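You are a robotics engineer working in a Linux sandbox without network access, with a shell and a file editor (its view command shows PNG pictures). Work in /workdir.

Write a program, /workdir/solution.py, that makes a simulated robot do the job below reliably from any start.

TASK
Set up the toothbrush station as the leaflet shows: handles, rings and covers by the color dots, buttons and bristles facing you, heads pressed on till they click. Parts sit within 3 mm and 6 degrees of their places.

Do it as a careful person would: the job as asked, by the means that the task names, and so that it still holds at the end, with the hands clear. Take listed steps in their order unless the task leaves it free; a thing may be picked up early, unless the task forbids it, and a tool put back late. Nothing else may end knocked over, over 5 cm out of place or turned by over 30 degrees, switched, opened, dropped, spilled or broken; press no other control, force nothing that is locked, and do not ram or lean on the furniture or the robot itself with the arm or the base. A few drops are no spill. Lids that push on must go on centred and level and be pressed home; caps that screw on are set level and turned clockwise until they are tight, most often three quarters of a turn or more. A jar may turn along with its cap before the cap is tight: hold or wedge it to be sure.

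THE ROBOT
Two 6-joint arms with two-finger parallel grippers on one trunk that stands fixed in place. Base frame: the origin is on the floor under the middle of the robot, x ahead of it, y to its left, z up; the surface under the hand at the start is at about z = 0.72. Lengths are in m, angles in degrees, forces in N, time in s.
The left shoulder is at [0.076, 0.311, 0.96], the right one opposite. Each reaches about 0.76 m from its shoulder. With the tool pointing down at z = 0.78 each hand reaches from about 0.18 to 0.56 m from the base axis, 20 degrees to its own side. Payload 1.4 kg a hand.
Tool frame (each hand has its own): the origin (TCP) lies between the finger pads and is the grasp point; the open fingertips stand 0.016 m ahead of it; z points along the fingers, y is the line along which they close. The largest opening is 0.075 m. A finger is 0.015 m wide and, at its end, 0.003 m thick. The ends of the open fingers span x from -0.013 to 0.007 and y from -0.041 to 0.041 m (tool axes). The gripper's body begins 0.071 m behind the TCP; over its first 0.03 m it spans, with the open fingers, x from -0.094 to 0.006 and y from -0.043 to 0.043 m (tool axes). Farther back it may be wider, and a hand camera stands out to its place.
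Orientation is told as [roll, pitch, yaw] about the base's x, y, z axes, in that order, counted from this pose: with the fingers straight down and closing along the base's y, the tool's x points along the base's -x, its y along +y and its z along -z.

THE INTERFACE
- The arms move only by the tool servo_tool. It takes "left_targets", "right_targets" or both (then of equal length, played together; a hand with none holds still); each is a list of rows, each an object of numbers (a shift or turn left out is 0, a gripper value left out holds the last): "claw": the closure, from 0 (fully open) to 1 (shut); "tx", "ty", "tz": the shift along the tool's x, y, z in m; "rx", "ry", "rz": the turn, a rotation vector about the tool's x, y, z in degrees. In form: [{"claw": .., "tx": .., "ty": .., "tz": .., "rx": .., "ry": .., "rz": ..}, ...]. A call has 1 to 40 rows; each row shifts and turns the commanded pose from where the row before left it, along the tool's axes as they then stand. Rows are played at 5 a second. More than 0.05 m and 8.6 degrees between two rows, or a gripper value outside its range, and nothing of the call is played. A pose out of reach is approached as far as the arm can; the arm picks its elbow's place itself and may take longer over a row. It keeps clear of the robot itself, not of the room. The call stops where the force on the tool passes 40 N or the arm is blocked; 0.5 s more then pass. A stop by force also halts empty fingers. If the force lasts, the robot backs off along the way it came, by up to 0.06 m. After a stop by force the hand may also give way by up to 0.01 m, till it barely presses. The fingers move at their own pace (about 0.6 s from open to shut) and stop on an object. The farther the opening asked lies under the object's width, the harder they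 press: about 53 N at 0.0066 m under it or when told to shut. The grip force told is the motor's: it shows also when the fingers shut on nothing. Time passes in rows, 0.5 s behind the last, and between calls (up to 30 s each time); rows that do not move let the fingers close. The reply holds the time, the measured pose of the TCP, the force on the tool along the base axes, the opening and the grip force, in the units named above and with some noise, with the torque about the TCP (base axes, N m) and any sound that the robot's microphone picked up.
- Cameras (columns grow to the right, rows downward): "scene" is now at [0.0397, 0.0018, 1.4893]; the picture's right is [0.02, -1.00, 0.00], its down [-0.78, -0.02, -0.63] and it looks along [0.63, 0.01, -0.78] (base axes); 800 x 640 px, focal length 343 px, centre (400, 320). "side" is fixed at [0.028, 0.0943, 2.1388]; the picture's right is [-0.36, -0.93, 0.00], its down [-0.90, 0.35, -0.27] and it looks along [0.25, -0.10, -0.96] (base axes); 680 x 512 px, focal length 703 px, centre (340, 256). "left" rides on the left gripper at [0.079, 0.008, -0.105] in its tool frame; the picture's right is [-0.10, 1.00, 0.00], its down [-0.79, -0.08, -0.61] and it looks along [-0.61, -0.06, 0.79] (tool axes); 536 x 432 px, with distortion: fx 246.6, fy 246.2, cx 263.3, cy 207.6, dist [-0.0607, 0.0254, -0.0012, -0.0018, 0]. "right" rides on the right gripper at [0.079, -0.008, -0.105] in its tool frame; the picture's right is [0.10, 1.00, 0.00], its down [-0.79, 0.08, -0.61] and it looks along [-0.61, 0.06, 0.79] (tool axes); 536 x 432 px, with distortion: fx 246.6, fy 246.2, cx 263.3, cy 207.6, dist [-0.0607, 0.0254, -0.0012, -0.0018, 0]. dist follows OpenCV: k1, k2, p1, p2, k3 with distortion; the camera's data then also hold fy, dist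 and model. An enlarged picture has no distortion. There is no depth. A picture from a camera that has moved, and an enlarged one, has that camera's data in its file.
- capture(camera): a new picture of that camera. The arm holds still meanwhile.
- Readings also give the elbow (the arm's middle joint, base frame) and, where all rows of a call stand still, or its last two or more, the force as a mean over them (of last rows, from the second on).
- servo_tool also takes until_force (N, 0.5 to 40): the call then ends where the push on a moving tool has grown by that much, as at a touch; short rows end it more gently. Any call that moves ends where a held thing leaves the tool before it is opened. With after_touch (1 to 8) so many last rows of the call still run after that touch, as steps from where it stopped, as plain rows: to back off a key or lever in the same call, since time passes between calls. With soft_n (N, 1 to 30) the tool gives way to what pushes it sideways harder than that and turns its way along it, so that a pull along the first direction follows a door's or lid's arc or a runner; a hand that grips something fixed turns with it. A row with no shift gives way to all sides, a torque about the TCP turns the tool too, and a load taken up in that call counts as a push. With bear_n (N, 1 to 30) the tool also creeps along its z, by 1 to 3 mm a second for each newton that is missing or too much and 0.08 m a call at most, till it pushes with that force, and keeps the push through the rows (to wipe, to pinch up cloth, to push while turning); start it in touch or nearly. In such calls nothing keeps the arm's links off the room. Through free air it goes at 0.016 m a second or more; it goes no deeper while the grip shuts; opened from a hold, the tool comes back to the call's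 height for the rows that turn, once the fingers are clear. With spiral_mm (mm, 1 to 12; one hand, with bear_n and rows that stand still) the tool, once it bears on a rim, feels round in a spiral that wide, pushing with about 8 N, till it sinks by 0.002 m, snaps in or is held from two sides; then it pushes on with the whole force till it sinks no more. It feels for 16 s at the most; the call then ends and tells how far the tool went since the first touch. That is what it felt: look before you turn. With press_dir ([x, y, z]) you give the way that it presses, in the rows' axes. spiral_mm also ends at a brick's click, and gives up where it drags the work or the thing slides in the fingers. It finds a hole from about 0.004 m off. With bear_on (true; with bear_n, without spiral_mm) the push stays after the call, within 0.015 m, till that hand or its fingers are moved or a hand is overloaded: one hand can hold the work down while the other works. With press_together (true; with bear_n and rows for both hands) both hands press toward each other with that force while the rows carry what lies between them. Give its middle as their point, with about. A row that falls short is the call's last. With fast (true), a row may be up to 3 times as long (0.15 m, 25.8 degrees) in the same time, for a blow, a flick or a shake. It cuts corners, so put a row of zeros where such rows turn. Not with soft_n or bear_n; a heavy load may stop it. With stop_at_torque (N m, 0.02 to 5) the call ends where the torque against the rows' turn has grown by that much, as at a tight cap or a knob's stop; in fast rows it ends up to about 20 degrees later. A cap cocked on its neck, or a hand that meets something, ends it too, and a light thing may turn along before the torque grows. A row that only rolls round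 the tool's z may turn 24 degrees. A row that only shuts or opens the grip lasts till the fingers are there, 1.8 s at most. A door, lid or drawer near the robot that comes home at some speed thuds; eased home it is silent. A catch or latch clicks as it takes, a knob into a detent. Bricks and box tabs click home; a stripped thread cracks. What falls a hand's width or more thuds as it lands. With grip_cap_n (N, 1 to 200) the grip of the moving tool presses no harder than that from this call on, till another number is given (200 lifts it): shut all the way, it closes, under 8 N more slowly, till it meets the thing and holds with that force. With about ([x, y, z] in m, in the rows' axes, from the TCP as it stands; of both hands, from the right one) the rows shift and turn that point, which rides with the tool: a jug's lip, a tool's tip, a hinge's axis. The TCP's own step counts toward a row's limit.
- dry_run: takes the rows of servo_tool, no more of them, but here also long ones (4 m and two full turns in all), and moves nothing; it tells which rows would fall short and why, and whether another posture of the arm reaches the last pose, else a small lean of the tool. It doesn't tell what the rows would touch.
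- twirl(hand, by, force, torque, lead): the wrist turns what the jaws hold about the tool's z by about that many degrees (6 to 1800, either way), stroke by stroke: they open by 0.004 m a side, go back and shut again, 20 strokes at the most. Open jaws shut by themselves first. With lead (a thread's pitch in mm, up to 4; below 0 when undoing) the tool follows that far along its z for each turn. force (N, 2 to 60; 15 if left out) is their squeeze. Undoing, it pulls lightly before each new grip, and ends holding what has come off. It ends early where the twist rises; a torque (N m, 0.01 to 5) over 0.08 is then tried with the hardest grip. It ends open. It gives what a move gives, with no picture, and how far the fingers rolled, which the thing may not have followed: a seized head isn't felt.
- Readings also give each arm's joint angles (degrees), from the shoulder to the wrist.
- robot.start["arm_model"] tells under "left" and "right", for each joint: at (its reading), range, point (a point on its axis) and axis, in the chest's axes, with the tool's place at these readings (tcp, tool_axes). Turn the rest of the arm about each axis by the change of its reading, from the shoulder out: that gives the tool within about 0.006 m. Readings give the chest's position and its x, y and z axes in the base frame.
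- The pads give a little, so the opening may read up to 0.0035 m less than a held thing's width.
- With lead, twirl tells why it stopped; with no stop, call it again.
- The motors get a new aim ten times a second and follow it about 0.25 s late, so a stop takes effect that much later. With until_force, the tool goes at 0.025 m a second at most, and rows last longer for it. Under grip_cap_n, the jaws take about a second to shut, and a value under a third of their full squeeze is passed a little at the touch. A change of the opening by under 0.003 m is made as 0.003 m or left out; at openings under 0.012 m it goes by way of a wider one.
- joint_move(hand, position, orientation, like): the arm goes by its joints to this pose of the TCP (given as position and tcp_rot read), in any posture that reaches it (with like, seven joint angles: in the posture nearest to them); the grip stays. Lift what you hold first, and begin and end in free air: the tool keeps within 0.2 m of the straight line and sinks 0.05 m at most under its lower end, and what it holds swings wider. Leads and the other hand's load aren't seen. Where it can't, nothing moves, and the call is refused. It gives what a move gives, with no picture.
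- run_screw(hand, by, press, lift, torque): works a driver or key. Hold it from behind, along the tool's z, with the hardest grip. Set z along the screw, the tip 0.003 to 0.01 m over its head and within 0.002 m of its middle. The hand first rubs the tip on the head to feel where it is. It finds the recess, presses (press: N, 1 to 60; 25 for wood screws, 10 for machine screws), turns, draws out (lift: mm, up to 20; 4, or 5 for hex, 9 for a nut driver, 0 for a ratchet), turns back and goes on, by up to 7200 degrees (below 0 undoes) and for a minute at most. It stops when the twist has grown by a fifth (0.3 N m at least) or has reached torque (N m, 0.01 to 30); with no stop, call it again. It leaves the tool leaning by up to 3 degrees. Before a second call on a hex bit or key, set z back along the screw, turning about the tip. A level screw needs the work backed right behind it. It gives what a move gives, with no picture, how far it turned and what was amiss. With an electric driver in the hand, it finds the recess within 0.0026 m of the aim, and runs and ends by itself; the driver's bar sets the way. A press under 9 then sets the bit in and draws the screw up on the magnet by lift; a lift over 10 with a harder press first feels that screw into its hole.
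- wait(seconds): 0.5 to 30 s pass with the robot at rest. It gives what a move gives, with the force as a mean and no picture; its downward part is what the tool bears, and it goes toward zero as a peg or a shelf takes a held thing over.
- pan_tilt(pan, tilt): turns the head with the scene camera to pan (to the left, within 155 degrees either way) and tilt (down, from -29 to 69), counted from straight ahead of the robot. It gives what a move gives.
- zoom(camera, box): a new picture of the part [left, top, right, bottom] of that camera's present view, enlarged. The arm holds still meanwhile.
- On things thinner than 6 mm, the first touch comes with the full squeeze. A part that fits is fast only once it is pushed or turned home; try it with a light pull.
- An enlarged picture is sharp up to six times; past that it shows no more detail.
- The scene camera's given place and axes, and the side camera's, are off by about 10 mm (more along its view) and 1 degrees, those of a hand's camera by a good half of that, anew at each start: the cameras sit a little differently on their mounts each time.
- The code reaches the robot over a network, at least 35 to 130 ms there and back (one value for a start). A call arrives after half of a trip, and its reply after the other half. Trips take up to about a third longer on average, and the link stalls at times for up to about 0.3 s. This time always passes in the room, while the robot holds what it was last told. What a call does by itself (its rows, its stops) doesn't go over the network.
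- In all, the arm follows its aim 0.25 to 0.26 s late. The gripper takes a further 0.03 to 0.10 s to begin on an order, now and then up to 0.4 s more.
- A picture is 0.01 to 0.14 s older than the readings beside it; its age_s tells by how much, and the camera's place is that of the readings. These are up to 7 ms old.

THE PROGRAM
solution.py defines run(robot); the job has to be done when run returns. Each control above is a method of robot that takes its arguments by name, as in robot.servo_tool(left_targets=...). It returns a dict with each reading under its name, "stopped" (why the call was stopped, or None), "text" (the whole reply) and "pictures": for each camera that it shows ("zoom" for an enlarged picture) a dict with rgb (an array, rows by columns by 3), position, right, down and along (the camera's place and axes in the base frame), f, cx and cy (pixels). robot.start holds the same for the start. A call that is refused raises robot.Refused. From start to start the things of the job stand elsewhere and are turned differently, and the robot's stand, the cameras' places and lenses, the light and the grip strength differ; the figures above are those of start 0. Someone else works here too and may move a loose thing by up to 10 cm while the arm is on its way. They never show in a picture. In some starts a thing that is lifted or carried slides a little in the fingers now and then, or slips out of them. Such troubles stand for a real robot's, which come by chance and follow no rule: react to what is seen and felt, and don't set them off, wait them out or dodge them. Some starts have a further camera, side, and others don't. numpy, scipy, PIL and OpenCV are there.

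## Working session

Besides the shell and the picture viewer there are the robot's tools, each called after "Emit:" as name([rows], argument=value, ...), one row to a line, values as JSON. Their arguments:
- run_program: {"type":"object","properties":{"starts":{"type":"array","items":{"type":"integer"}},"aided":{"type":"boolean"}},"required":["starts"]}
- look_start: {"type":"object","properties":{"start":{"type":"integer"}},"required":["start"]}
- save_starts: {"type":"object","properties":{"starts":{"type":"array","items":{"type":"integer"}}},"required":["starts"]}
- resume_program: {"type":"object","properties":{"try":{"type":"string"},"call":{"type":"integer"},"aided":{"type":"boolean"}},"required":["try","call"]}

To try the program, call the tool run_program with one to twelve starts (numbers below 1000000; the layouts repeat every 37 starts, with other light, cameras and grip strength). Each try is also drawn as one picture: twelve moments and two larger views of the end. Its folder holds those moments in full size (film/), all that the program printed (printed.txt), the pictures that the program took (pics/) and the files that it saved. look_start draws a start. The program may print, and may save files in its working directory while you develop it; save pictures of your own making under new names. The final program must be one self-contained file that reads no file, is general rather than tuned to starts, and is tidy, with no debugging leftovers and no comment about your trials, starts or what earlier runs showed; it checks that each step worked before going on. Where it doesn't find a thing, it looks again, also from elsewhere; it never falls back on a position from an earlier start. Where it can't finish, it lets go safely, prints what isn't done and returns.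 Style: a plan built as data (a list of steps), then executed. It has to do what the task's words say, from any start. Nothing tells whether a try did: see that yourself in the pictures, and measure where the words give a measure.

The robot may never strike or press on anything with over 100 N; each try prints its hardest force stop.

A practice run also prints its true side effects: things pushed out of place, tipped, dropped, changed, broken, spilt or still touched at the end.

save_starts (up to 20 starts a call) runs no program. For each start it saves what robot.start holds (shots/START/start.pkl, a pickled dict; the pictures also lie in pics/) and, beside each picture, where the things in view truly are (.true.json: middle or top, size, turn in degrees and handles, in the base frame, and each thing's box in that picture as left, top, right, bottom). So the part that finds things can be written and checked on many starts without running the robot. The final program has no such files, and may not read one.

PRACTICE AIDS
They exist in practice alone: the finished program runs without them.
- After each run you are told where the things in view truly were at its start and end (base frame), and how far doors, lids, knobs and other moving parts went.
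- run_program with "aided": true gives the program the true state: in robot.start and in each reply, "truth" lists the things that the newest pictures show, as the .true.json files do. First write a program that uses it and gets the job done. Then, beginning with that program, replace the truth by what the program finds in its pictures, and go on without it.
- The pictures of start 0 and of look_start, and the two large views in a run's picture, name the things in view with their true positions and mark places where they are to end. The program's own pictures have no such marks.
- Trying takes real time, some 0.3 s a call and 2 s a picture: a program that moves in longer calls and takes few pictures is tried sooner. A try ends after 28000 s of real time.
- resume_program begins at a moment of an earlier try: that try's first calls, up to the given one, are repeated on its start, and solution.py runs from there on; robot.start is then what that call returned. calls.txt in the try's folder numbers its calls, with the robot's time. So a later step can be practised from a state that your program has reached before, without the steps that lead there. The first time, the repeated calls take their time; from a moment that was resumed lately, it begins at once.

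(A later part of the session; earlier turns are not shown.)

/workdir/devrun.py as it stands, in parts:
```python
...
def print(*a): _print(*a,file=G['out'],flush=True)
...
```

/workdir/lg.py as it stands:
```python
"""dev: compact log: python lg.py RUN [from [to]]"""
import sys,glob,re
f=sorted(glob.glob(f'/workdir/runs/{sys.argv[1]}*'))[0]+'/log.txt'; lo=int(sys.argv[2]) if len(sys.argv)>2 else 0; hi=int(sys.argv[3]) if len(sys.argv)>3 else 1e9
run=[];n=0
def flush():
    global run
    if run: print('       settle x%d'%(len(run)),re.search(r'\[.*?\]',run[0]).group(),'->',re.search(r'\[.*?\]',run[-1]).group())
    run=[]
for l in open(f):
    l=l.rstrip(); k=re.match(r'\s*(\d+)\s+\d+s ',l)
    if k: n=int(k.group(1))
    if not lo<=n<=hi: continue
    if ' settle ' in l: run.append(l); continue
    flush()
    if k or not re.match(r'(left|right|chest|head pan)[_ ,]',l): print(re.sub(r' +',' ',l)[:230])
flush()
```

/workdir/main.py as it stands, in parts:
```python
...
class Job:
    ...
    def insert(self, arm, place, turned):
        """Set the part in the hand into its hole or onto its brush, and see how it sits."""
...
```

```bash
cd /workdir && grep -c DROPPED runs/033*/log.txt; for s in 74 76 78 80 83 86; do echo "== $s"; grep -E "TROUBLE|SURVEY|EVENT|FINAL| put .* (upright|lying)" runs/033_start$s/log.txt | grep -v "heard: snap stopped: None" | sed -E 's/ +/ /g; s/\.0\b//g' | cut -c1-150 | uniq -f2 | head -34; done
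```

```text
runs/033_start74/log.txt:4
runs/033_start76/log.txt:4
runs/033_start78/log.txt:4
runs/033_start80/log.txt:4
runs/033_start83/log.txt:4
runs/033_start86/log.txt:4
== 74
 68 107s TROUBLE DROPPED the green handle at [ 85. 169. 101.] share 0.47 
 68 107s TROUBLE the held thing left the tool 
 74 114s SURVEY green handle at [125. 146. -17.] tilt 92
 88 139s put green handle 30.7 lying [-75 462 -42] 29
 702 897s EVENT heard: thud stopped: None widths 0.0241 0.0226
 705 901s TROUBLE DROPPED the pink head at [ 75. -82. 172.] share 0.58 
 705 901s TROUBLE the held thing left the tool 
 711 908s SURVEY pink head at [ 88. -52. -2.] tilt 45
 724 931s put cup 15.4 upright [-75 -540 -42] -60
 750 966s SURVEY pink head at [106. -36. -23.] tilt 91
 750 966s TROUBLE the pink head has moved 
 766 990s put pink head 44.8 lying [ 0 -462 -42] -116.3
 796 1033s put pink head 38.9 upright [-75 -462 -42] -165
 945 1243s TROUBLE DROPPED the blue cover at [ 167. -315. 21.] share 0.00 
 945 1243s TROUBLE the held thing left the tool 
 951 1249s SURVEY blue cover at [ 165. -315. -14.] tilt 0
1302 1675s TROUBLE DROPPED the timer at [-81. -74. 82.] share 0.67 
1302 1675s TROUBLE the held thing left the tool 
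1308 1683s SURVEY timer at [-83. -73. 5.] tilt 0
FINAL purple case z765 y0 t0; blue cover z922 y-69 t0; green cover z923 y13 t0; pink cover z923 y-75 t0; yellow cover z924 y47 t0; teal cup z764 y260 
== 76
 506 665s TROUBLE DROPPED the pink head at [ 104. -179. 37.] share 0.00 
 506 665s TROUBLE the held thing left the tool 
 535 703s TROUBLE the pink head doesn't show in the hand 
 538 708s put pink head 28.4 upright [-75 -462 -42] -60
 548 729s EVENT heard: None stopped: stopped in row 5 (right hand): the force on the tool passed its limit at 40 N (the readings are from after the st
 548 729s EVENT odd: [('stops so far', '1, the hardest at 40 N')]
 598 795s EVENT heard: thud stopped: None widths 0.0242 0.0244
 598 795s EVENT odd: [('stops so far', '1, the hardest at 40 N')]
 602 800s TROUBLE the pink head doesn't show in its place 
 604 806s EVENT odd: [('stops so far', '1, the hardest at 40 N')]
 607 807s SURVEY pink head UNSEEN
 609 807s SURVEY pink head at [-172. 369. -34.] tilt 90
 610 814s EVENT odd: [('stops so far', '1, the hardest at 40 N')]
 618 820s SURVEY pink head UNSEEN
 618 820s TROUBLE the pink head isn't where it was 
 620 831s EVENT odd: [('stops so far', '1, the hardest at 40 N')]
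 623 832s SURVEY pink head UNSEEN
 625 832s SURVEY pink head at [-172. 426. -34.] tilt 90
 626 838s EVENT odd: [('stops so far', '1, the hardest at 40 N')]
 634 845s SURVEY pink head UNSEEN
 634 845s TROUBLE the pink head isn't where it was 
 636 855s EVENT odd: [('stops so far', '1, the hardest at 40 N')]
 639 856s SURVEY pink head UNSEEN
 641 856s SURVEY pink head at [-172. 427. -34.] tilt 90
 642 866s EVENT odd: [('stops so far', '1, the hardest at 40 N')]
 645 866s SURVEY pink head UNSEEN
 645 866s TROUBLE there is no way to take the pink head as it seems to lie 
 649 873s EVENT odd: [('stops so far', '1, the hardest at 40 N')]
 652 874s SURVEY pink head UNSEEN
 652 874s TROUBLE there is no way to take the pink head as it seems to lie 
 656 879s EVENT odd: [('stops so far', '1, the hardest at 40 N')]
 659 880s SURVEY pink head at [-83. 195. 3.] tilt 0
 659 880s TROUBLE there is no way to take the pink head as it seems to lie 
 662 880s SURVEY pink head gone from [-83. 195. 3.] UNSEEN
== 78
 69 114s TROUBLE DROPPED the green handle at [ 16. 28. 109.] share 0.88 
 69 114s TROUBLE the held thing left the tool 
 76 120s TROUBLE the green handle doesn't show in the hand 
 78 122s put green handle 16.6 upright [75 540 -42] 15
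 829 1099s EVENT heard: thud stopped: None widths 0.0353 0.0495
 832 1105s TROUBLE DROPPED the floss at [ 7. -220. 109.] share 0.28 
 832 1105s TROUBLE the held thing left the tool 
 838 1112s SURVEY floss at [ -19. -239. -22.] tilt 88
 852 1140s put timer 15.4 upright [75 540 -42] 120
 856 1146s TROUBLE DROPPED the timer at [ -55. -220. 39.] share 0.00 
 868 1168s SURVEY timer at [ -54. -218. 5.] tilt 0
 882 1194s put timer 15.4 upright [-75 -540 -42] 90
 911 1236s put floss 39.8 lying [ 0 -462 -42] 59.2
 940 1280s put floss 42 lying [ 0 -462 -42] 0.4
 971 1318s put floss 48.3 lying [ 0 -462 -42] -0.3
1043 1427s TROUBLE DROPPED the cup at [114. 3. 24.] share 0.00 
1043 1427s TROUBLE the held thing left the tool 
1049 1435s SURVEY cup at [115. 2. -8.] tilt 0
1188 1626s put floss 48.8 lying [-75 -462 -42] 0.3
1219 1666s put floss 35.2 upright [-75 -540 -42] 0
FINAL purple case z765 y180 t0; blue cover z922 y204 t0; green cover z922 y24 t0; pink cover z922 y103 t0; yellow cover z923 y37 t0; teal cup z764 y76
== 80
 109 155s TROUBLE DROPPED the yellow handle at [ -9. -342. 16.] share 0.00 
 109 155s TROUBLE the held thing left the tool 
 115 161s SURVEY yellow handle at [ -7. -341. -18.] tilt 90
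 562 707s EVENT heard: thud stopped: None widths 0.0243 0.0235
 565 710s TROUBLE DROPPED the pink head at [102. -78. 181.] share 0.62 
 565 710s TROUBLE the held thing left the tool 
 571 717s SURVEY pink head at [143. -59. -23.] tilt 88
 578 728s TROUBLE the pink head has moved 
 595 750s put cup 15.5 upright [-75 -540 -42] -120
 599 756s TROUBLE DROPPED the cup at [190. -77. 28.] share 0.00 
 611 776s SURVEY cup at [188. -79. -7.] tilt 0
 624 798s put cup 20.2 upright [-75 -540 -42] -120
 660 851s put pink head 32.1 lying [ 0 -462 -42] -17.4
1006 1260s TROUBLE DROPPED the tube at [-21. 151. 153.] share 0.43 
1006 1260s TROUBLE the held thing left the tool 
1012 1266s SURVEY tube at [-27. 160. 20.] tilt 0
FINAL purple case z765 y0 t0; blue cover z923 y114 t0; green cover z923 y-59 t0; pink cover z923 y-59 t0; yellow cover z923 y130 t0; teal cup z764 y-1
== 83
 156 228s EVENT heard: thud stopped: None widths 0.0336 0.0342
 159 231s TROUBLE DROPPED the pink handle at [ 98. 99. 191.] share 0.44 
 159 231s TROUBLE the held thing left the tool 
 165 238s SURVEY pink handle at [166. 119. -17.] tilt 91
 178 262s put pink handle 30.7 lying [-75 462 -42] -31.6
 792 1022s TROUBLE DROPPED the yellow cover at [ 152. -247. 59.] share 0.27 
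 792 1022s TROUBLE the held thing left the tool 
 798 1028s SURVEY yellow cover at [ 166. -267. -18.] tilt 88
 963 1193s TROUBLE the yellow cover doesn't go in 
1107 1331s put yellow cover 22.1 upright [-75 -540 -42] 15
1270 1505s TROUBLE the yellow cover doesn't go in 
1403 1626s put yellow cover 20.7 upright [-75 -540 -42] 15
1563 1797s TROUBLE the yellow cover doesn't go in 
1683 1908s put yellow cover 25.3 upright [-75 -540 -42] 15
1821 2057s TROUBLE the yellow cover doesn't go in 
1943 2170s put yellow cover 29.9 upright [-75 -540 -42] 15
2034 2282s TROUBLE DROPPED the tube at [-80. 190. 55.] share 0.00 
2034 2282s TROUBLE the held thing left the tool 
2041 2291s TROUBLE the tube doesn't show in the hand 
2043 2292s put tube 15.4 upright [75 540 -42] 30
2060 2322s SURVEY tube at [ 47. 530. -29.] tilt 94
2074 2344s put tube 35.1 lying [-75 462 -42] -0.1
2106 2388s put tube 27.1 upright [-75 540 -42] 0
2196 2512s TROUBLE DROPPED the cup at [125. 12. 44.] share 0.08 
2196 2512s TROUBLE the held thing left the tool 
2202 2520s SURVEY cup at [127. 13. -7.] tilt 0
2433 2768s TROUBLE the yellow cover doesn't go in 
2551 2876s put yellow cover 34.7 upright [-75 -540 -42] 15
2690 3023s TROUBLE the yellow cover doesn't go in 
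2813 3135s put yellow cover 39.3 upright [-75 -540 -42] 15
2949 3277s TROUBLE the yellow cover doesn't go in 
3070 3391s put yellow cover 43.9 upright [-75 -540 -42] 15
3219 3550s TROUBLE the yellow cover doesn't go in 
3327 3650s put yellow cover 48.6 upright [-75 -540 -42] 30
== 86
 150 213s put tube 15.4 upright [0 540 -42] -135
 155 219s TROUBLE DROPPED the tube at [ 14. 210. 73.] share 0.16 
 160 231s EVENT heard: None stopped: stopped in row 5 (left hand): the held thing left the tool; the commanded pose is now the measured one widths 0.0
 168 238s SURVEY pink handle gone from [ -6. 276. -17.] at [ -9. 298. -17.] tilt 91; tube at [-17. 521. -28.] tilt 92
 181 257s put pink handle 16.2 upright [ 0 -462 -42] -105
 186 265s TROUBLE DROPPED the pink handle at [ 16. 333. 53.] share 0.10 
 201 296s SURVEY pink handle at [ 19. 332. -17.] tilt 94
 383 518s SURVEY blue cover gone from [ 152. -319. -14.] at [ 67. -362. -14.] tilt 0
 569 731s TROUBLE DROPPED the green head at [124. 172. 70.] share 0.18 
 569 731s TROUBLE the held thing left the tool 
 575 737s SURVEY green head at [126. 172. 3.] tilt 1
 679 847s SURVEY pink cover at [231. 334. -29.] tilt 95
 692 868s put pink cover 35.9 lying [75 462 -42] 2.7
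 760 960s EVENT heard: thud stopped: None widths 0.0345 0.0238
 763 964s TROUBLE DROPPED the blue cover at [ 53. 56. 219.] share 0.85 
 763 964s TROUBLE the held thing left the tool 
 769 970s SURVEY blue cover at [51. 55. 18.] tilt 52
 773 977s SURVEY blue cover at [51. 55. 16.] tilt 0
 773 977s TROUBLE there is no way to take the blue cover as it seems to lie 
 955 1176s SURVEY tube at [-16. 523. -29.] tilt 91
 955 1176s TROUBLE the tube has moved 
 972 1198s put tube 35.1 lying [-75 462 -42] 0.5
 987 1214s SURVEY tube gone from [-69. 472. -32.] at [-78. 457. -28.] tilt 95
1001 1235s put tube 25.5 upright [-75 540 -42] 15
FINAL purple case z765 y0 t0; blue cover z922 y-68 t0; green cover z923 y218 t0; pink cover z922 y14 t0; yellow cover z923 y31 t0; teal cup z764 y82 t
```

```bash
cd /workdir && for r in 018 019 029 032 033; do for d in runs/${r}_*; do echo "$d $(date -r $d/solution.py +%H:%M) $(ls -tr $d/pics | head -1 | xargs -I{} date -r $d/pics/{} +%H:%M) $(date -r $d/film.png +%H:%M)"; done; done; free -m; nproc; ps aux --sort=-rss | head -5 | cut -c1-150
cat > solution.py <<'E'
import sys; sys.path.insert(0,'/workdir')
import devrun
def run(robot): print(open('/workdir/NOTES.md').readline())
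E
```

```text
runs/018_start1 14:56 00:00 00:00
runs/018_start10 14:55 00:00 00:00
runs/018_start2 14:56 00:00 00:00
runs/018_start3 14:55 00:00 00:00
runs/018_start4 14:56 00:00 00:00
runs/018_start5 14:56 00:00 00:00
runs/018_start6 14:55 00:00 00:00
runs/018_start7 14:55 00:00 00:00
runs/019_start10 16:28 00:00 
runs/019_start11 16:27 00:00 00:00
runs/019_start37 16:28 00:00 00:00
runs/019_start38 16:27 00:00 00:00
runs/019_start44 16:28 00:00 
runs/019_start5 16:28 00:00 
runs/019_start8 16:27 00:00 00:00
runs/019_start9 16:27 00:00 00:00
runs/029_start26 00:16 00:00 00:00
runs/029_start27 00:16 00:00 00:00
runs/029_start28 00:16 00:00 00:00
runs/029_start29 00:16 00:00 00:00
runs/029_start30 00:16 00:00 00:00
runs/029_start31 00:16 00:00 00:00
runs/032_start102 03:42 00:00 00:00
runs/032_start139 03:42 00:00 00:00
runs/032_start14 03:42 00:00 00:00
runs/032_start28 03:42 00:00 00:00
runs/032_start88 03:42 00:00 00:00
runs/032_start92 03:42 00:00 00:00
runs/033_start74 04:36 00:00 00:00
runs/033_start76 04:36 00:00 00:00
runs/033_start78 04:36 00:00 00:00
runs/033_start80 04:36 00:00 00:00
runs/033_start83 04:36 00:00 00:00
runs/033_start86 04:36 00:00 00:00
               total        used        free      shared  buff/cache   available
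Mem:            3984         381        3576          13         259        3603
Swap:              0           0           0
2
USER       PID %CPU %MEM    VSZ   RSS TTY      STAT START   TIME COMMAND
root         1  0.4  0.3  67256 15148 ?        S<Ll Jan01  10:09 /process_api --firecracker-init --addr 0.0.0.0:2024 --max-ws-buffer-size 32768 --bloc
agent    23004  0.0  0.1   7112  4212 ?        R    21:11   0:00 ps aux --sort=-rss
agent      448  0.0  0.0   6192  3844 ?        Ss   Jan01   0:01 bash /dev/fd/3date: runs/019_start10/film.png: No such file or directory
date: runs/019_start44/film.png: No such file or directory
date: runs/019_start5/film.png: No such file or directory
```

Emit:
run_program(starts=[0], aided=true)

```text
start 0: the program ran to its end; ended at 0 s after 0 calls; force stops 0; side effects: none; picture: runs/034_start0/film.png
truly, at the start (base frame, m): blue toothbrush handle middle [0.4, -0.294, 0.745], turned -90.0 degrees; blue name ring middle [0.579, 0.16, 0.743], turned -90.0 degrees; blue bristle cover middle [0.572, -0.335, 0.747], turned 139.0 degrees; green toothbrush handle middle [0.401, 0.321, 0.745], turned -90.0 degrees; green name ring middle [0.579, -0.252, 0.743], turned -90.0 degrees; green bristle cover middle [0.532, 0.291, 0.747], turned 0.0 degrees; pink toothbrush handle middle [0.401, 0.256, 0.745], turned -90.0 degrees; pink name ring middle [0.579, -0.2, 0.743], turned -90.0 degrees; pink bristle cover middle [0.572, 0.325, 0.747], turned -90.0 degrees; yellow toothbrush handle middle [0.4, -0.36, 0.745], turned -90.0 degrees; yellow name ring middle [0.579, 0.212, 0.743], turned -90.0 degrees; yellow bristle cover middle [0.517, -0.315, 0.747], turned -90.0 degrees; small toothpaste tube middle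 [0.346, 0.191, 0.781], turned -169.0 degrees; purple floss case middle [0.531, -0.022, 0.757], turned -96.0 degrees; red sand timer middle [0.383, -0.213, 0.767], turned -122.0 degrees; teal rinse cup middle [0.578, -0.133, 0.756], turned -176.0 degrees
truly, at the end (base frame, m): blue toothbrush handle middle [0.4, -0.294, 0.745], turned -90.0 degrees; blue name ring middle [0.579, 0.16, 0.743], turned -90.0 degrees; blue bristle cover middle [0.572, -0.335, 0.747], turned 139.0 degrees; green toothbrush handle middle [0.401, 0.321, 0.745], turned -90.0 degrees; green name ring middle [0.579, -0.252, 0.743], turned -90.0 degrees; green bristle cover middle [0.532, 0.291, 0.747], turned 0.0 degrees; pink toothbrush handle middle [0.401, 0.256, 0.745], turned -90.0 degrees; pink name ring middle [0.579, -0.2, 0.743], turned -90.0 degrees; pink bristle cover middle [0.572, 0.325, 0.747], turned -90.0 degrees; yellow toothbrush handle middle [0.4, -0.36, 0.745], turned -90.0 degrees; yellow name ring middle [0.579, 0.212, 0.743], turned -90.0 degrees; yellow bristle cover middle [0.517, -0.315, 0.747], turned -90.0 degrees; small toothpaste tube middle [0.346, 0.191, 0.781], turned -169.0 degrees; purple floss case middle [0.531, -0.022, 0.757], turned -96.0 degrees; red sand timer middle [0.383, -0.213, 0.767], turned -122.0 degrees; teal rinse cup middle [0.578, -0.133, 0.756], turned -176.0 degrees
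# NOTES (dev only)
```

```bash
cd /workdir && python lg.py 033_start83 792 850 | cut -c1-200 | grep -v settle | head -40; echo ...; python lg.py 033_start83 1100 1160 | cut -c1-200 | grep -v settle | head -30; grep FINAL runs/033_start83/log.txt | cut -c1-500; head -20 lk.py | cut -c1-200
```

```text
 792 1022s TROUBLE DROPPED the yellow cover at [ 152. -247. 59.] share 0.27
 792 1022s TROUBLE the held thing left the tool
 794 1023s station 99.7 1138.0 [-0.1 0.0 0.0 0.0 0.0 0.0]
 794 1023s travel right 28 40.0
 798 1028s SURVEY yellow cover at [ 166. -267. -18.] tilt 88
 798 1028s GRASP yellow cover right cost 13.6 pitch 65 side -0 z 14 open 39 cpu 76
 799 1030s travel right 28 25.1
 803 1038s look yellow cover 0.89/110 | tool [-1.8 0.1 0.9 -0.1 -0.2 -0.2] yellow cover [-1.0 0.3 -1.4 0.2 -0.2 1.9]
 806 1043s look yellow cover 0.67/110 | tool [0.1 -0.2 -0.5 0.0 0.0 -0.0] yellow cover [0.4 0.1 -0.2 0.0 -0.1 -0.1]
 806 1043s look yellow cover 0.62/127 | tool [-0.2 0.2 -0.1 -0.1 -0.1 -0.1] yellow cover [0.1 0.5 -0.2 0.0 0.4 -4.7]
 808 1046s gripped yellow cover 24.0 13.5
 810 1048s look yellow cover 0.67/64 | tool [0.0 0.0 0.0 0.0 0.0 0.0] yellow cover [0.4 0.0 -0.1 0.6 -0.8 0.0]
 810 1048s look yellow cover 0.67/60 | tool [0.0 0.0 0.0 0.0 0.0 0.0] yellow cover [0.2 0.0 -0.2 1.0 -1.8 0.0]
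 810 1048s put yellow cover 2.9 home [30.0 -93.0 144.5] 45.0
 810 1048s travel right 28 13.9
 814 1055s look st 0.99/127 yellow cover 0.53/124 yellow handle 0.89/155 yellow ring 0.67/18 yellow head 0.80/230 | tool [-0.0 -1.3 -0.1 0.3 0.0 0.1] yellow cover [0.9 -0.1 0.2 0.1 0.2 -0.0] yellow ha
 814 1055s look st 0.99/129 yellow cover 0.72/106 yellow handle 0.89/156 yellow ring 0.69/19 yellow head 0.79/233 | tool [1.0 -1.5 -3.8 0.2 0.6 1.0] yellow cover [3.6 -0.1 1.0 -2.4 1.2 -0.0] yellow ha
 815 1057s aim yellow cover 0 [0.0 0.0 0.0 0.0 0.0 0.0] [-10.0 -0.6 -0.4]
 819 1061s look st 0.97/132 yellow cover 0.73/111 yellow handle 0.84/160 yellow ring 0.75/18 yellow head 0.75/188 | tool [0.4 0.8 -0.4 -0.2 0.2 -0.1] yellow cover [-0.1 -0.0 -0.0 -0.1 0.2 0.0] yellow 
 822 1063s look st 0.98/132 yellow cover 0.71/111 yellow handle 0.79/160 yellow ring 0.75/18 yellow head 0.73/197 | tool [0.1 0.2 0.1 -0.0 0.1 0.0] yellow cover [0.1 0.0 0.0 0.0 0.1 -0.0] yellow handl
 822 1063s lined up yellow cover [-0.0 -0.3 5.1 -0.5 0.5 0.1]
 827 1068s look st 1.00/119 yellow cover 0.76/110 yellow handle 0.84/156 yellow ring 0.82/17 yellow head 0.58/193 | tool [-0.4 -0.6 -0.3 0.1 -0.0 0.1] yellow cover [0.3 -0.2 0.2 0.1 -0.2 -0.0] yellow 
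 827 1068s lowered yellow cover [8.0 -3.0 2.8 -0.8 -1.0 0.1]
 827 1068s aim yellow cover 0 [5.1 0.4 0.7 0.0 0.0 0.0] [-9.9 -0.8 -1.3]
 832 1074s look st 1.00/113 yellow cover 0.69/108 yellow handle 0.69/141 yellow ring 0.42/18 yellow head 0.61/199 | tool [1.1 -1.6 0.4 -0.0 0.1 -0.3] yellow cover [0.2 0.2 -0.1 0.0 -0.3 -0.0] yellow h
 837 1078s look st 1.00/117 yellow cover 0.71/108 yellow handle 0.88/146 yellow ring 0.75/18 yellow head 0.71/195 | tool [0.1 0.9 -0.6 -0.3 0.1 0.1] yellow cover [-0.3 -0.1 -0.1 -0.0 -0.1 -0.0] yellow
 837 1078s lined up yellow cover [0.5 -0.3 4.7 0.6 2.8 0.9]
 842 1083s look st 1.00/113 yellow cover 0.68/107 yellow handle 0.86/147 yellow ring 0.82/17 yellow head 0.65/189 | tool [0.1 0.9 -0.0 -0.1 0.1 0.2] yellow cover [0.4 -0.2 0.2 0.1 0.2 0.0] yellow hand
 842 1083s look st 1.00/113 yellow cover 0.72/99 yellow handle 0.86/148 yellow ring 0.73/17 yellow head 0.73/193 | tool [0.3 1.0 0.3 0.1 0.0 0.8] yellow cover [0.1 -0.3 -0.1 1.0 1.6 0.0] yellow handle
 842 1083s lowered yellow cover [6.8 -2.3 1.2 0.6 2.2 0.9]
 842 1083s aim yellow cover 1.5 [1.1 -0.2 0.1 0.0 0.0 0.0] [-9.9 -0.9 -0.6]
 847 1088s look st 1.00/117 yellow cover 0.74/108 yellow handle 0.82/147 yellow ring 0.42/18 yellow head 0.58/203 | tool [1.0 -1.6 0.2 0.3 0.2 -0.1] yellow cover [0.2 0.1 -0.0 -0.0 -0.1 -0.0] yellow h
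...
1104 1327s look st 1.00/113 yellow cover 0.63/111 yellow handle 0.84/148 yellow ring 0.58/18 yellow head 0.74/189 | tool [-0.1 1.0 -0.0 -0.2 -0.0 0.1] yellow cover [0.1 -0.1 0.0 0.1 0.3 -0.1] yellow h
1104 1327s look st 1.00/113 yellow cover 0.55/84 yellow handle 0.88/148 yellow ring 0.58/18 yellow head 0.75/188 | tool [-0.3 1.0 0.1 -0.1 -0.1 0.2] yellow cover [0.7 0.5 0.3 0.4 -2.2 -0.1] yellow han
1104 1327s lowered yellow cover [6.2 -1.1 1.1 0.6 3.1 0.2]
1104 1327s TROUBLE the yellow cover doesn't go in
1107 1331s station 99.2 1163.5 [-0.0 0.0 0.0 0.0 0.0 0.0]
1107 1331s put yellow cover 22.1 upright [-75.0 -540.0 -42.0] 15.0
1107 1331s travel right 28 16.6
1110 1339s look yellow cover 0.62/48 | tool [0.0 0.0 0.0 0.0 0.0 0.0] yellow cover [-0.2 0.6 -0.0 -0.0 -2.0 0.0]
1110 1339s look yellow cover 0.77/40 | tool [0.0 0.0 0.0 0.0 0.0 0.0] yellow cover [-1.0 0.5 -0.3 -0.8 -2.9 0.1]
1111 1340s travel right 28 18.0
1122 1357s look yellow cover 0.94/85 | tool [3.8 1.9 2.9 -0.1 0.7 0.0] yellow cover [-1.0 0.1 0.1 0.2 -0.1 -0.1]
1124 1357s GRASP yellow cover right cost 2.0 pitch 30 side -60 z 28 open 39 cpu 104
1125 1359s travel right 28 14.1
1129 1366s look yellow cover 0.67/110 | tool [1.7 -0.1 0.6 -0.2 0.3 0.1] yellow cover [1.3 1.7 1.3 -0.1 0.2 0.1]
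1129 1366s look yellow cover 0.69/110 | tool [1.5 0.2 0.6 -0.1 0.1 0.4] yellow cover [1.4 1.8 1.7 0.2 0.5 2.8]
1132 1371s look yellow cover 0.69/110 | tool [0.7 -0.2 -1.4 -0.0 -0.1 0.4] yellow cover [0.6 -0.7 -1.0 -0.2 0.3 0.2]
1134 1374s gripped yellow cover 24.0 13.5
1136 1377s look yellow cover 0.75/81 | tool [0.0 0.0 0.0 0.0 0.0 0.0] yellow cover [1.2 -1.2 -1.2 -0.0 -0.8 0.0]
1136 1377s put yellow cover 0.6 home [33.4 -90.5 144.9] 105.0
1136 1377s travel right 28 13.9
1140 1384s look st 1.00/125 yellow cover 0.82/128 yellow handle 0.84/154 yellow ring 0.55/17 yellow head 0.79/256 | tool [0.1 0.3 -0.3 0.2 -0.1 -0.0] yellow cover [-1.6 2.5 1.8 2.2 1.5 -0.0] yellow ha
1141 1386s aim yellow cover 0 [0.0 0.0 0.0 0.0 0.0 0.0] [-4.6 6.7 5.8]
1145 1391s look st 0.98/127 yellow cover 0.82/118 yellow handle 0.84/157 yellow ring 0.54/19 yellow head 0.83/221 | tool [0.6 0.5 -0.2 -0.1 0.2 0.1] yellow cover [-0.1 0.1 0.1 0.1 0.2 -0.0] yellow han
1145 1391s lined up yellow cover [0.2 0.0 3.7 0.9 0.1 0.1]
1150 1397s look st 1.00/137 yellow cover 0.81/118 yellow handle 0.83/154 yellow ring 0.55/28 yellow head 0.75/236 | tool [-0.7 0.2 -0.5 0.5 -0.1 0.5] yellow cover [-0.2 0.2 0.1 0.2 0.1 -0.0] yellow ha
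1150 1397s lowered yellow cover [2.6 -6.2 2.9 0.2 0.0 -0.6]
1150 1397s aim yellow cover 0 [-2.5 3.7 2.5 0.0 0.0 0.0] [-4.9 7.2 5.0]
1155 1401s look st 1.00/117 yellow cover 0.80/120 yellow handle 0.84/151 yellow ring 0.45/17 yellow head 0.81/228 | tool [0.4 -0.3 1.0 0.0 0.1 -0.1] yellow cover [0.1 -0.0 -0.0 -0.2 -0.1 0.0] yellow h
1160 1405s look st 0.99/129 yellow cover 0.81/123 yellow handle 0.86/158 yellow ring 0.69/26 yellow head 0.83/224 | tool [0.0 0.5 -0.2 -0.1 0.0 0.0] yellow cover [-0.0 -0.0 0.0 -0.0 0.2 -0.0] yellow h
FINAL 
"""dev: replay looks/surveys: python lk.py RUN cols size n[b] ...   (b: overlay before the fit; r: raw)"""
import sys,glob,pickle,cv2,numpy as np
import devrun; from dv import *
class Run:
    def __init__(s,name):
        s.d=sorted(glob.glob(f'/workdir/runs/{name.rstrip("/")}*'))[0]; s.looks=pickle.load(open(s.d+'/looks.pkl','rb'))
    def at(s,n): return min(s.looks,key=lambda l:abs(l['n']-n))
    def load(s,l):
        job=devrun.restore(l['state']); S=job.scene
        views=[View(balanced(cv2.imread(f'{s.d}/raw/{n:04d}.jpg')[...,::-1],S.gains[c]),f,ctr,S.cameras[c]) for n,c,f,ctr in l['views']]
        return job,S,views
    def redo(s,l,S,views):
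        it=iter(views); S.picture=lambda *a,**k: next(it)
        parts=[S.parts[i] for i in l['parts']]
        return S.look(S.arms[l['arm']],parts,None,l['reach'],len(views)>1,[S.parts[i] for i in l['marks']])
if __name__=='__main__':
    R=Run(sys.argv[1]); cols,size=int(sys.argv[2]),int(sys.argv[3]); ims=[]
    for a in sys.argv[4:]:
        l=R.at(int(a.rstrip('brf'))); job,S,views=R.load(l)
        if l['kind']=='look':
```

```bash
cd /workdir && python lg.py 033_start76 500 610 | cut -c1-200 | grep -v -E "settle|odd" | head -70
```

```text
 500 657s gripped pink head 13.3 41.9
 502 660s look pink head 0.91/160 | tool [0.0 0.0 0.0 0.0 0.0 0.0] pink head [0.5 0.1 -0.1 0.9 1.1 0.8]
 502 660s put pink head 1.1 home [30.4 -31.7 106.4] 0.0
 502 660s travel right 28 14.0
 506 665s TROUBLE DROPPED the pink head at [ 104. -179. 37.] share 0.00
 506 665s TROUBLE the held thing left the tool
 508 666s station 99.5 1151.7 [-0.1 -0.0 0.0 0.0 -0.0 -0.0]
 508 666s put pink head 1.0 home [30.4 -31.7 106.4] 0.0
 508 666s travel right 28 14.0
 512 671s look st 0.98/651 pink head 0.26/128 pink handle 0.22/240 pink ring 0.18/75 | tool [-0.6 -3.3 0.7 0.6 0.1 0.2] pink head [0.9 -0.2 1.0 -0.4 1.7 0.2] pink handle [-0.0 0.0 0.0 -0.2 0.0 0.0]
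 512 671s look st 0.99/654 pink head 0.38/125 pink handle 0.79/206 pink ring 0.34/73 | tool [-1.2 -1.4 -0.2 -0.1 0.4 0.0] pink head [3.4 0.4 -2.1 0.1 2.7 -2.3] pink handle [0.3 0.2 0.4 -2.7 -1.4 0.2]
 515 676s aim pink head 0 [0.0 0.0 0.0 0.0 0.0 0.0] [-6.7 -0.2 7.4]
 525 687s look st 0.98/742 pink head 0.38/31 pink handle 0.15/133 pink ring 0.17/70 | tool [-0.5 -0.4 0.1 0.1 -0.2 0.0] pink head [0.1 -0.0 -0.1 -0.0 0.1 -0.1] pink handle [-0.0 0.0 0.1 0.0 0.1 -0.0]
 525 687s look st 0.98/737 pink head 0.43/43 pink handle 0.88/173 pink ring 0.66/87 | tool [0.2 -0.7 0.4 -0.0 -0.4 -0.0] pink head [-3.4 -0.4 3.4 0.0 -5.0 5.1] pink handle [0.1 -0.5 0.4 -2.6 0.9 -0.6]
 535 703s look st 0.99/768 pink head 0.30/43 pink handle 0.76/157 pink ring 0.58/58 | tool [-0.4 -1.2 1.2 -0.0 -0.1 0.1] pink head [0.0 0.0 -0.0 0.0 -0.0 0.0] pink handle [0.1 -0.3 0.2 -0.6 0.4 0.6]
 535 703s look st 0.99/768 pink head 0.34/40 pink handle 0.84/159 pink ring 0.63/58 | tool [-0.3 -1.1 1.0 -0.2 -0.1 0.0] pink head [1.2 0.1 -1.3 0.0 0.4 1.3] pink handle [0.4 -0.5 -0.3 -0.8 0.5 9.3]
 535 703s TROUBLE the pink head doesn't show in the hand
 538 708s station 100.0 1087.1 [-0.2 0.1 0.0 0.0 -0.0 0.0]
 538 708s put pink head 28.4 upright [-75.0 -462.0 -42.0] -60.0
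 538 708s travel right 28 17.2
 541 716s look pink head 0.26/113 | tool [0.0 0.0 0.0 0.0 0.0 0.0] pink head [1.9 -0.2 1.6 0.3 0.5 -1.4]
 541 716s look pink head 0.27/126 | tool [0.0 0.0 0.0 0.0 0.0 0.0] pink head [-6.8 -1.9 -4.6 -1.9 4.6 -8.1]
 541 716s travel right 28 18.0
 543 719s astray [-0.4 3.9 0.9 -3.3 1.4 -0.2]
 548 729s EVENT heard: None stopped: stopped in row 5 (right hand): the force on the tool passed its limit at 40 N (the readings are from after the stop); the commanded pose is now the measured one wi
 554 737s look pink head 0.89/141 | tool [-0.8 0.2 -0.6 -0.1 -0.1 -0.1] pink head [-0.7 0.7 -0.1 -0.2 -0.3 -3.9]
 556 737s GRASP pink head right cost 5.1 pitch 20 side 90 z 22 open 29 cpu 59
 557 739s travel right 28 21.9
 561 744s look pink head 0.84/166 | tool [-0.2 0.4 0.2 -0.2 -0.1 0.1] pink head [-0.7 0.2 -0.1 -0.2 -0.2 0.1]
 563 750s look pink head 0.62/175 | tool [-0.1 -0.0 -0.1 -0.0 -0.1 0.1] pink head [-0.1 0.2 -0.2 -0.1 -0.0 0.1]
 563 750s look pink head 0.63/176 | tool [-0.3 -0.1 -0.1 -0.0 -0.3 0.1] pink head [-0.0 0.8 -0.3 -0.4 -0.1 0.3]
 569 758s gripped pink head 13.3 37.4
 571 762s look pink head 0.68/152 | tool [0.0 0.0 0.0 0.0 0.0 0.0] pink head [0.3 0.0 0.0 -0.9 -0.3 -0.1]
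 571 762s put pink head 2.2 home [29.5 -20.0 106.7] 0.0
 571 762s travel right 28 13.9
 575 769s look st 0.98/1168 pink head 0.74/148 pink handle 0.13/317 pink ring 0.11/115 | tool [0.7 -0.4 0.7 -0.1 0.1 0.2] pink head [-0.1 0.0 -0.1 -0.4 0.0 -0.1] pink handle [0.1 0.0 -0.3 -0.0 -0.1 -0
 576 771s aim pink head 0 [0.0 0.0 0.0 0.0 0.0 0.0] [0.4 -7.6 6.5]
 581 775s look st 0.98/1209 pink head 0.88/89 pink handle 0.17/301 pink ring 0.15/109 | tool [0.1 0.3 0.1 -0.0 -0.0 0.0] pink head [-0.0 0.1 -0.1 -0.1 0.1 -0.2] pink handle [-0.1 -0.0 0.1 -0.0 -0.1 -0
 581 775s lined up pink head [0.7 0.4 4.3 -0.0 0.4 -0.7]
 584 777s look st 0.98/1162 pink head 0.83/113 pink handle 0.19/272 pink ring 0.11/95 | tool [-0.1 -0.2 -0.1 0.0 -0.0 -0.0] pink head [0.0 0.1 -0.1 0.0 0.0 -0.5] pink handle [-0.0 0.0 0.0 -0.2 -0.0 -0
 584 777s lowered pink head [-0.5 0.2 -3.5 -0.6 1.3 -1.1]
 585 779s seated pink head [0.9 1.2 1.3 -0.1 0.9 -0.9] [-1.1, -1.5, -1.1]
 586 780s press 3 [1.4, 1.0, 4.5] [21.8 -25.7 104.9]
 587 781s press 7 [0.5, 1.8, 7.5] [23.2 -26.1 104.1]
 588 783s press 10 [-0.2, 0.0, 10.9] [22.7 -26.6 103.3]
 589 784s press 13 [1.9, 3.2, 14.7] [22.3 -27.1 102.9]
 590 785s press 16 [1.5, 2.4, 18.7] [21.9 -27.6 102.4]
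 591 786s press 19 [-0.6, 2.7, 19.3] [21.2 -27.6 101.6]
 592 788s press 22 [0.5, 3.4, 23.1] [19.6 -29.2 99.8]
 593 789s press 26 [0.7, 4.8, 27.5] [19.1 -29.6 98.0]
 594 790s press 30 [-0.5, 3.2, 29.5] [18.2 -30.6 95.1]
 595 791s press 34 [0.4, 6.0, 32.4] [17.8 -30.7 94.4]
 598 795s EVENT heard: thud stopped: None widths 0.0242 0.0244
 602 800s look st 0.96/1088 pink head 0.14/238 pink handle 0.82/223 pink ring 0.89/53 | tool [-0.2 0.0 0.1 0.0 0.0 0.0] pink head [-1.6 3.4 -2.4 -2.3 -1.2 3.0] pink handle [-0.1 -0.6 -0.1 0.2 -0.0 0.1
 602 800s look st 0.96/1036 pink head 0.29/185 pink handle 0.86/288 pink ring 0.87/108 | tool [-0.3 -0.1 -0.0 -0.0 0.0 0.0] pink head [17.0 1.1 -8.4 -1.5 -4.9 -0.4] pink handle [-0.1 -0.9 -0.1 0.1 0.1
 602 800s placed pink head [0.0 0.0 0.0 0.0 0.0 -0.1]
 602 800s TROUBLE the pink head doesn't show in its place
 603 800s station 98.1 1151.7 [-0.2 -0.1 0.0 0.0 -0.0 -0.0]
 603 800s travel right 28 34.0
 607 807s SURVEY pink head UNSEEN
 609 807s SURVEY pink head at [-172. 369. -34.] tilt 90
 609 807s GRASP pink head left cost 225.8 pitch 90 side 180 z 15 open 28 cpu 68
 610 814s travel left 28 15.2
```

```bash
cd /workdir && python -W ignore lk.py 033_start83 4 330 798r 803r 806r 822r 1122r 1129r 1129 1145r && cp tmp/a.png tmp/c83.png && python -W ignore lk.py 033_start76 4 330 512 525 575 584 && cp tmp/a.png tmp/c76.png
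```

```text
803 the yellow cover share 0.89 [-1.   0.3 -1.4  0.2 -0.2  1.9]
806 the yellow cover share 0.68 [ 0.4  0.1 -0.2  0.  -0.  -0. ]
822 the yellow cover share 0.70 [ 0.1  0.   0.   0.   0.1 -0. ]
1122 the yellow cover share 0.93 [-1.   0.1  0.1  0.2 -0.1 -0. ]
1129 the yellow cover share 0.67 [ 1.3  1.6  1.2 -0.1  0.2  0.1]
1129 the yellow cover share 0.67 [ 1.3  1.6  1.2 -0.1  0.2  0.1]
1145 the yellow cover share 0.83 [-0.1  0.1  0.1  0.1  0.2 -0. ]
512 the pink head share 0.00 [0. 0. 0. 0. 0. 0.]
525 the pink head share 0.39 [ 0.1 -0.  -0.1 -0.   0.1 -0.2]
575 the pink head share 0.74 [-0.1  0.  -0.1 -0.4  0.  -0.1]
584 the pink head share 0.80 [ 0.   0.1 -0.1  0.   0.  -0.5]
```

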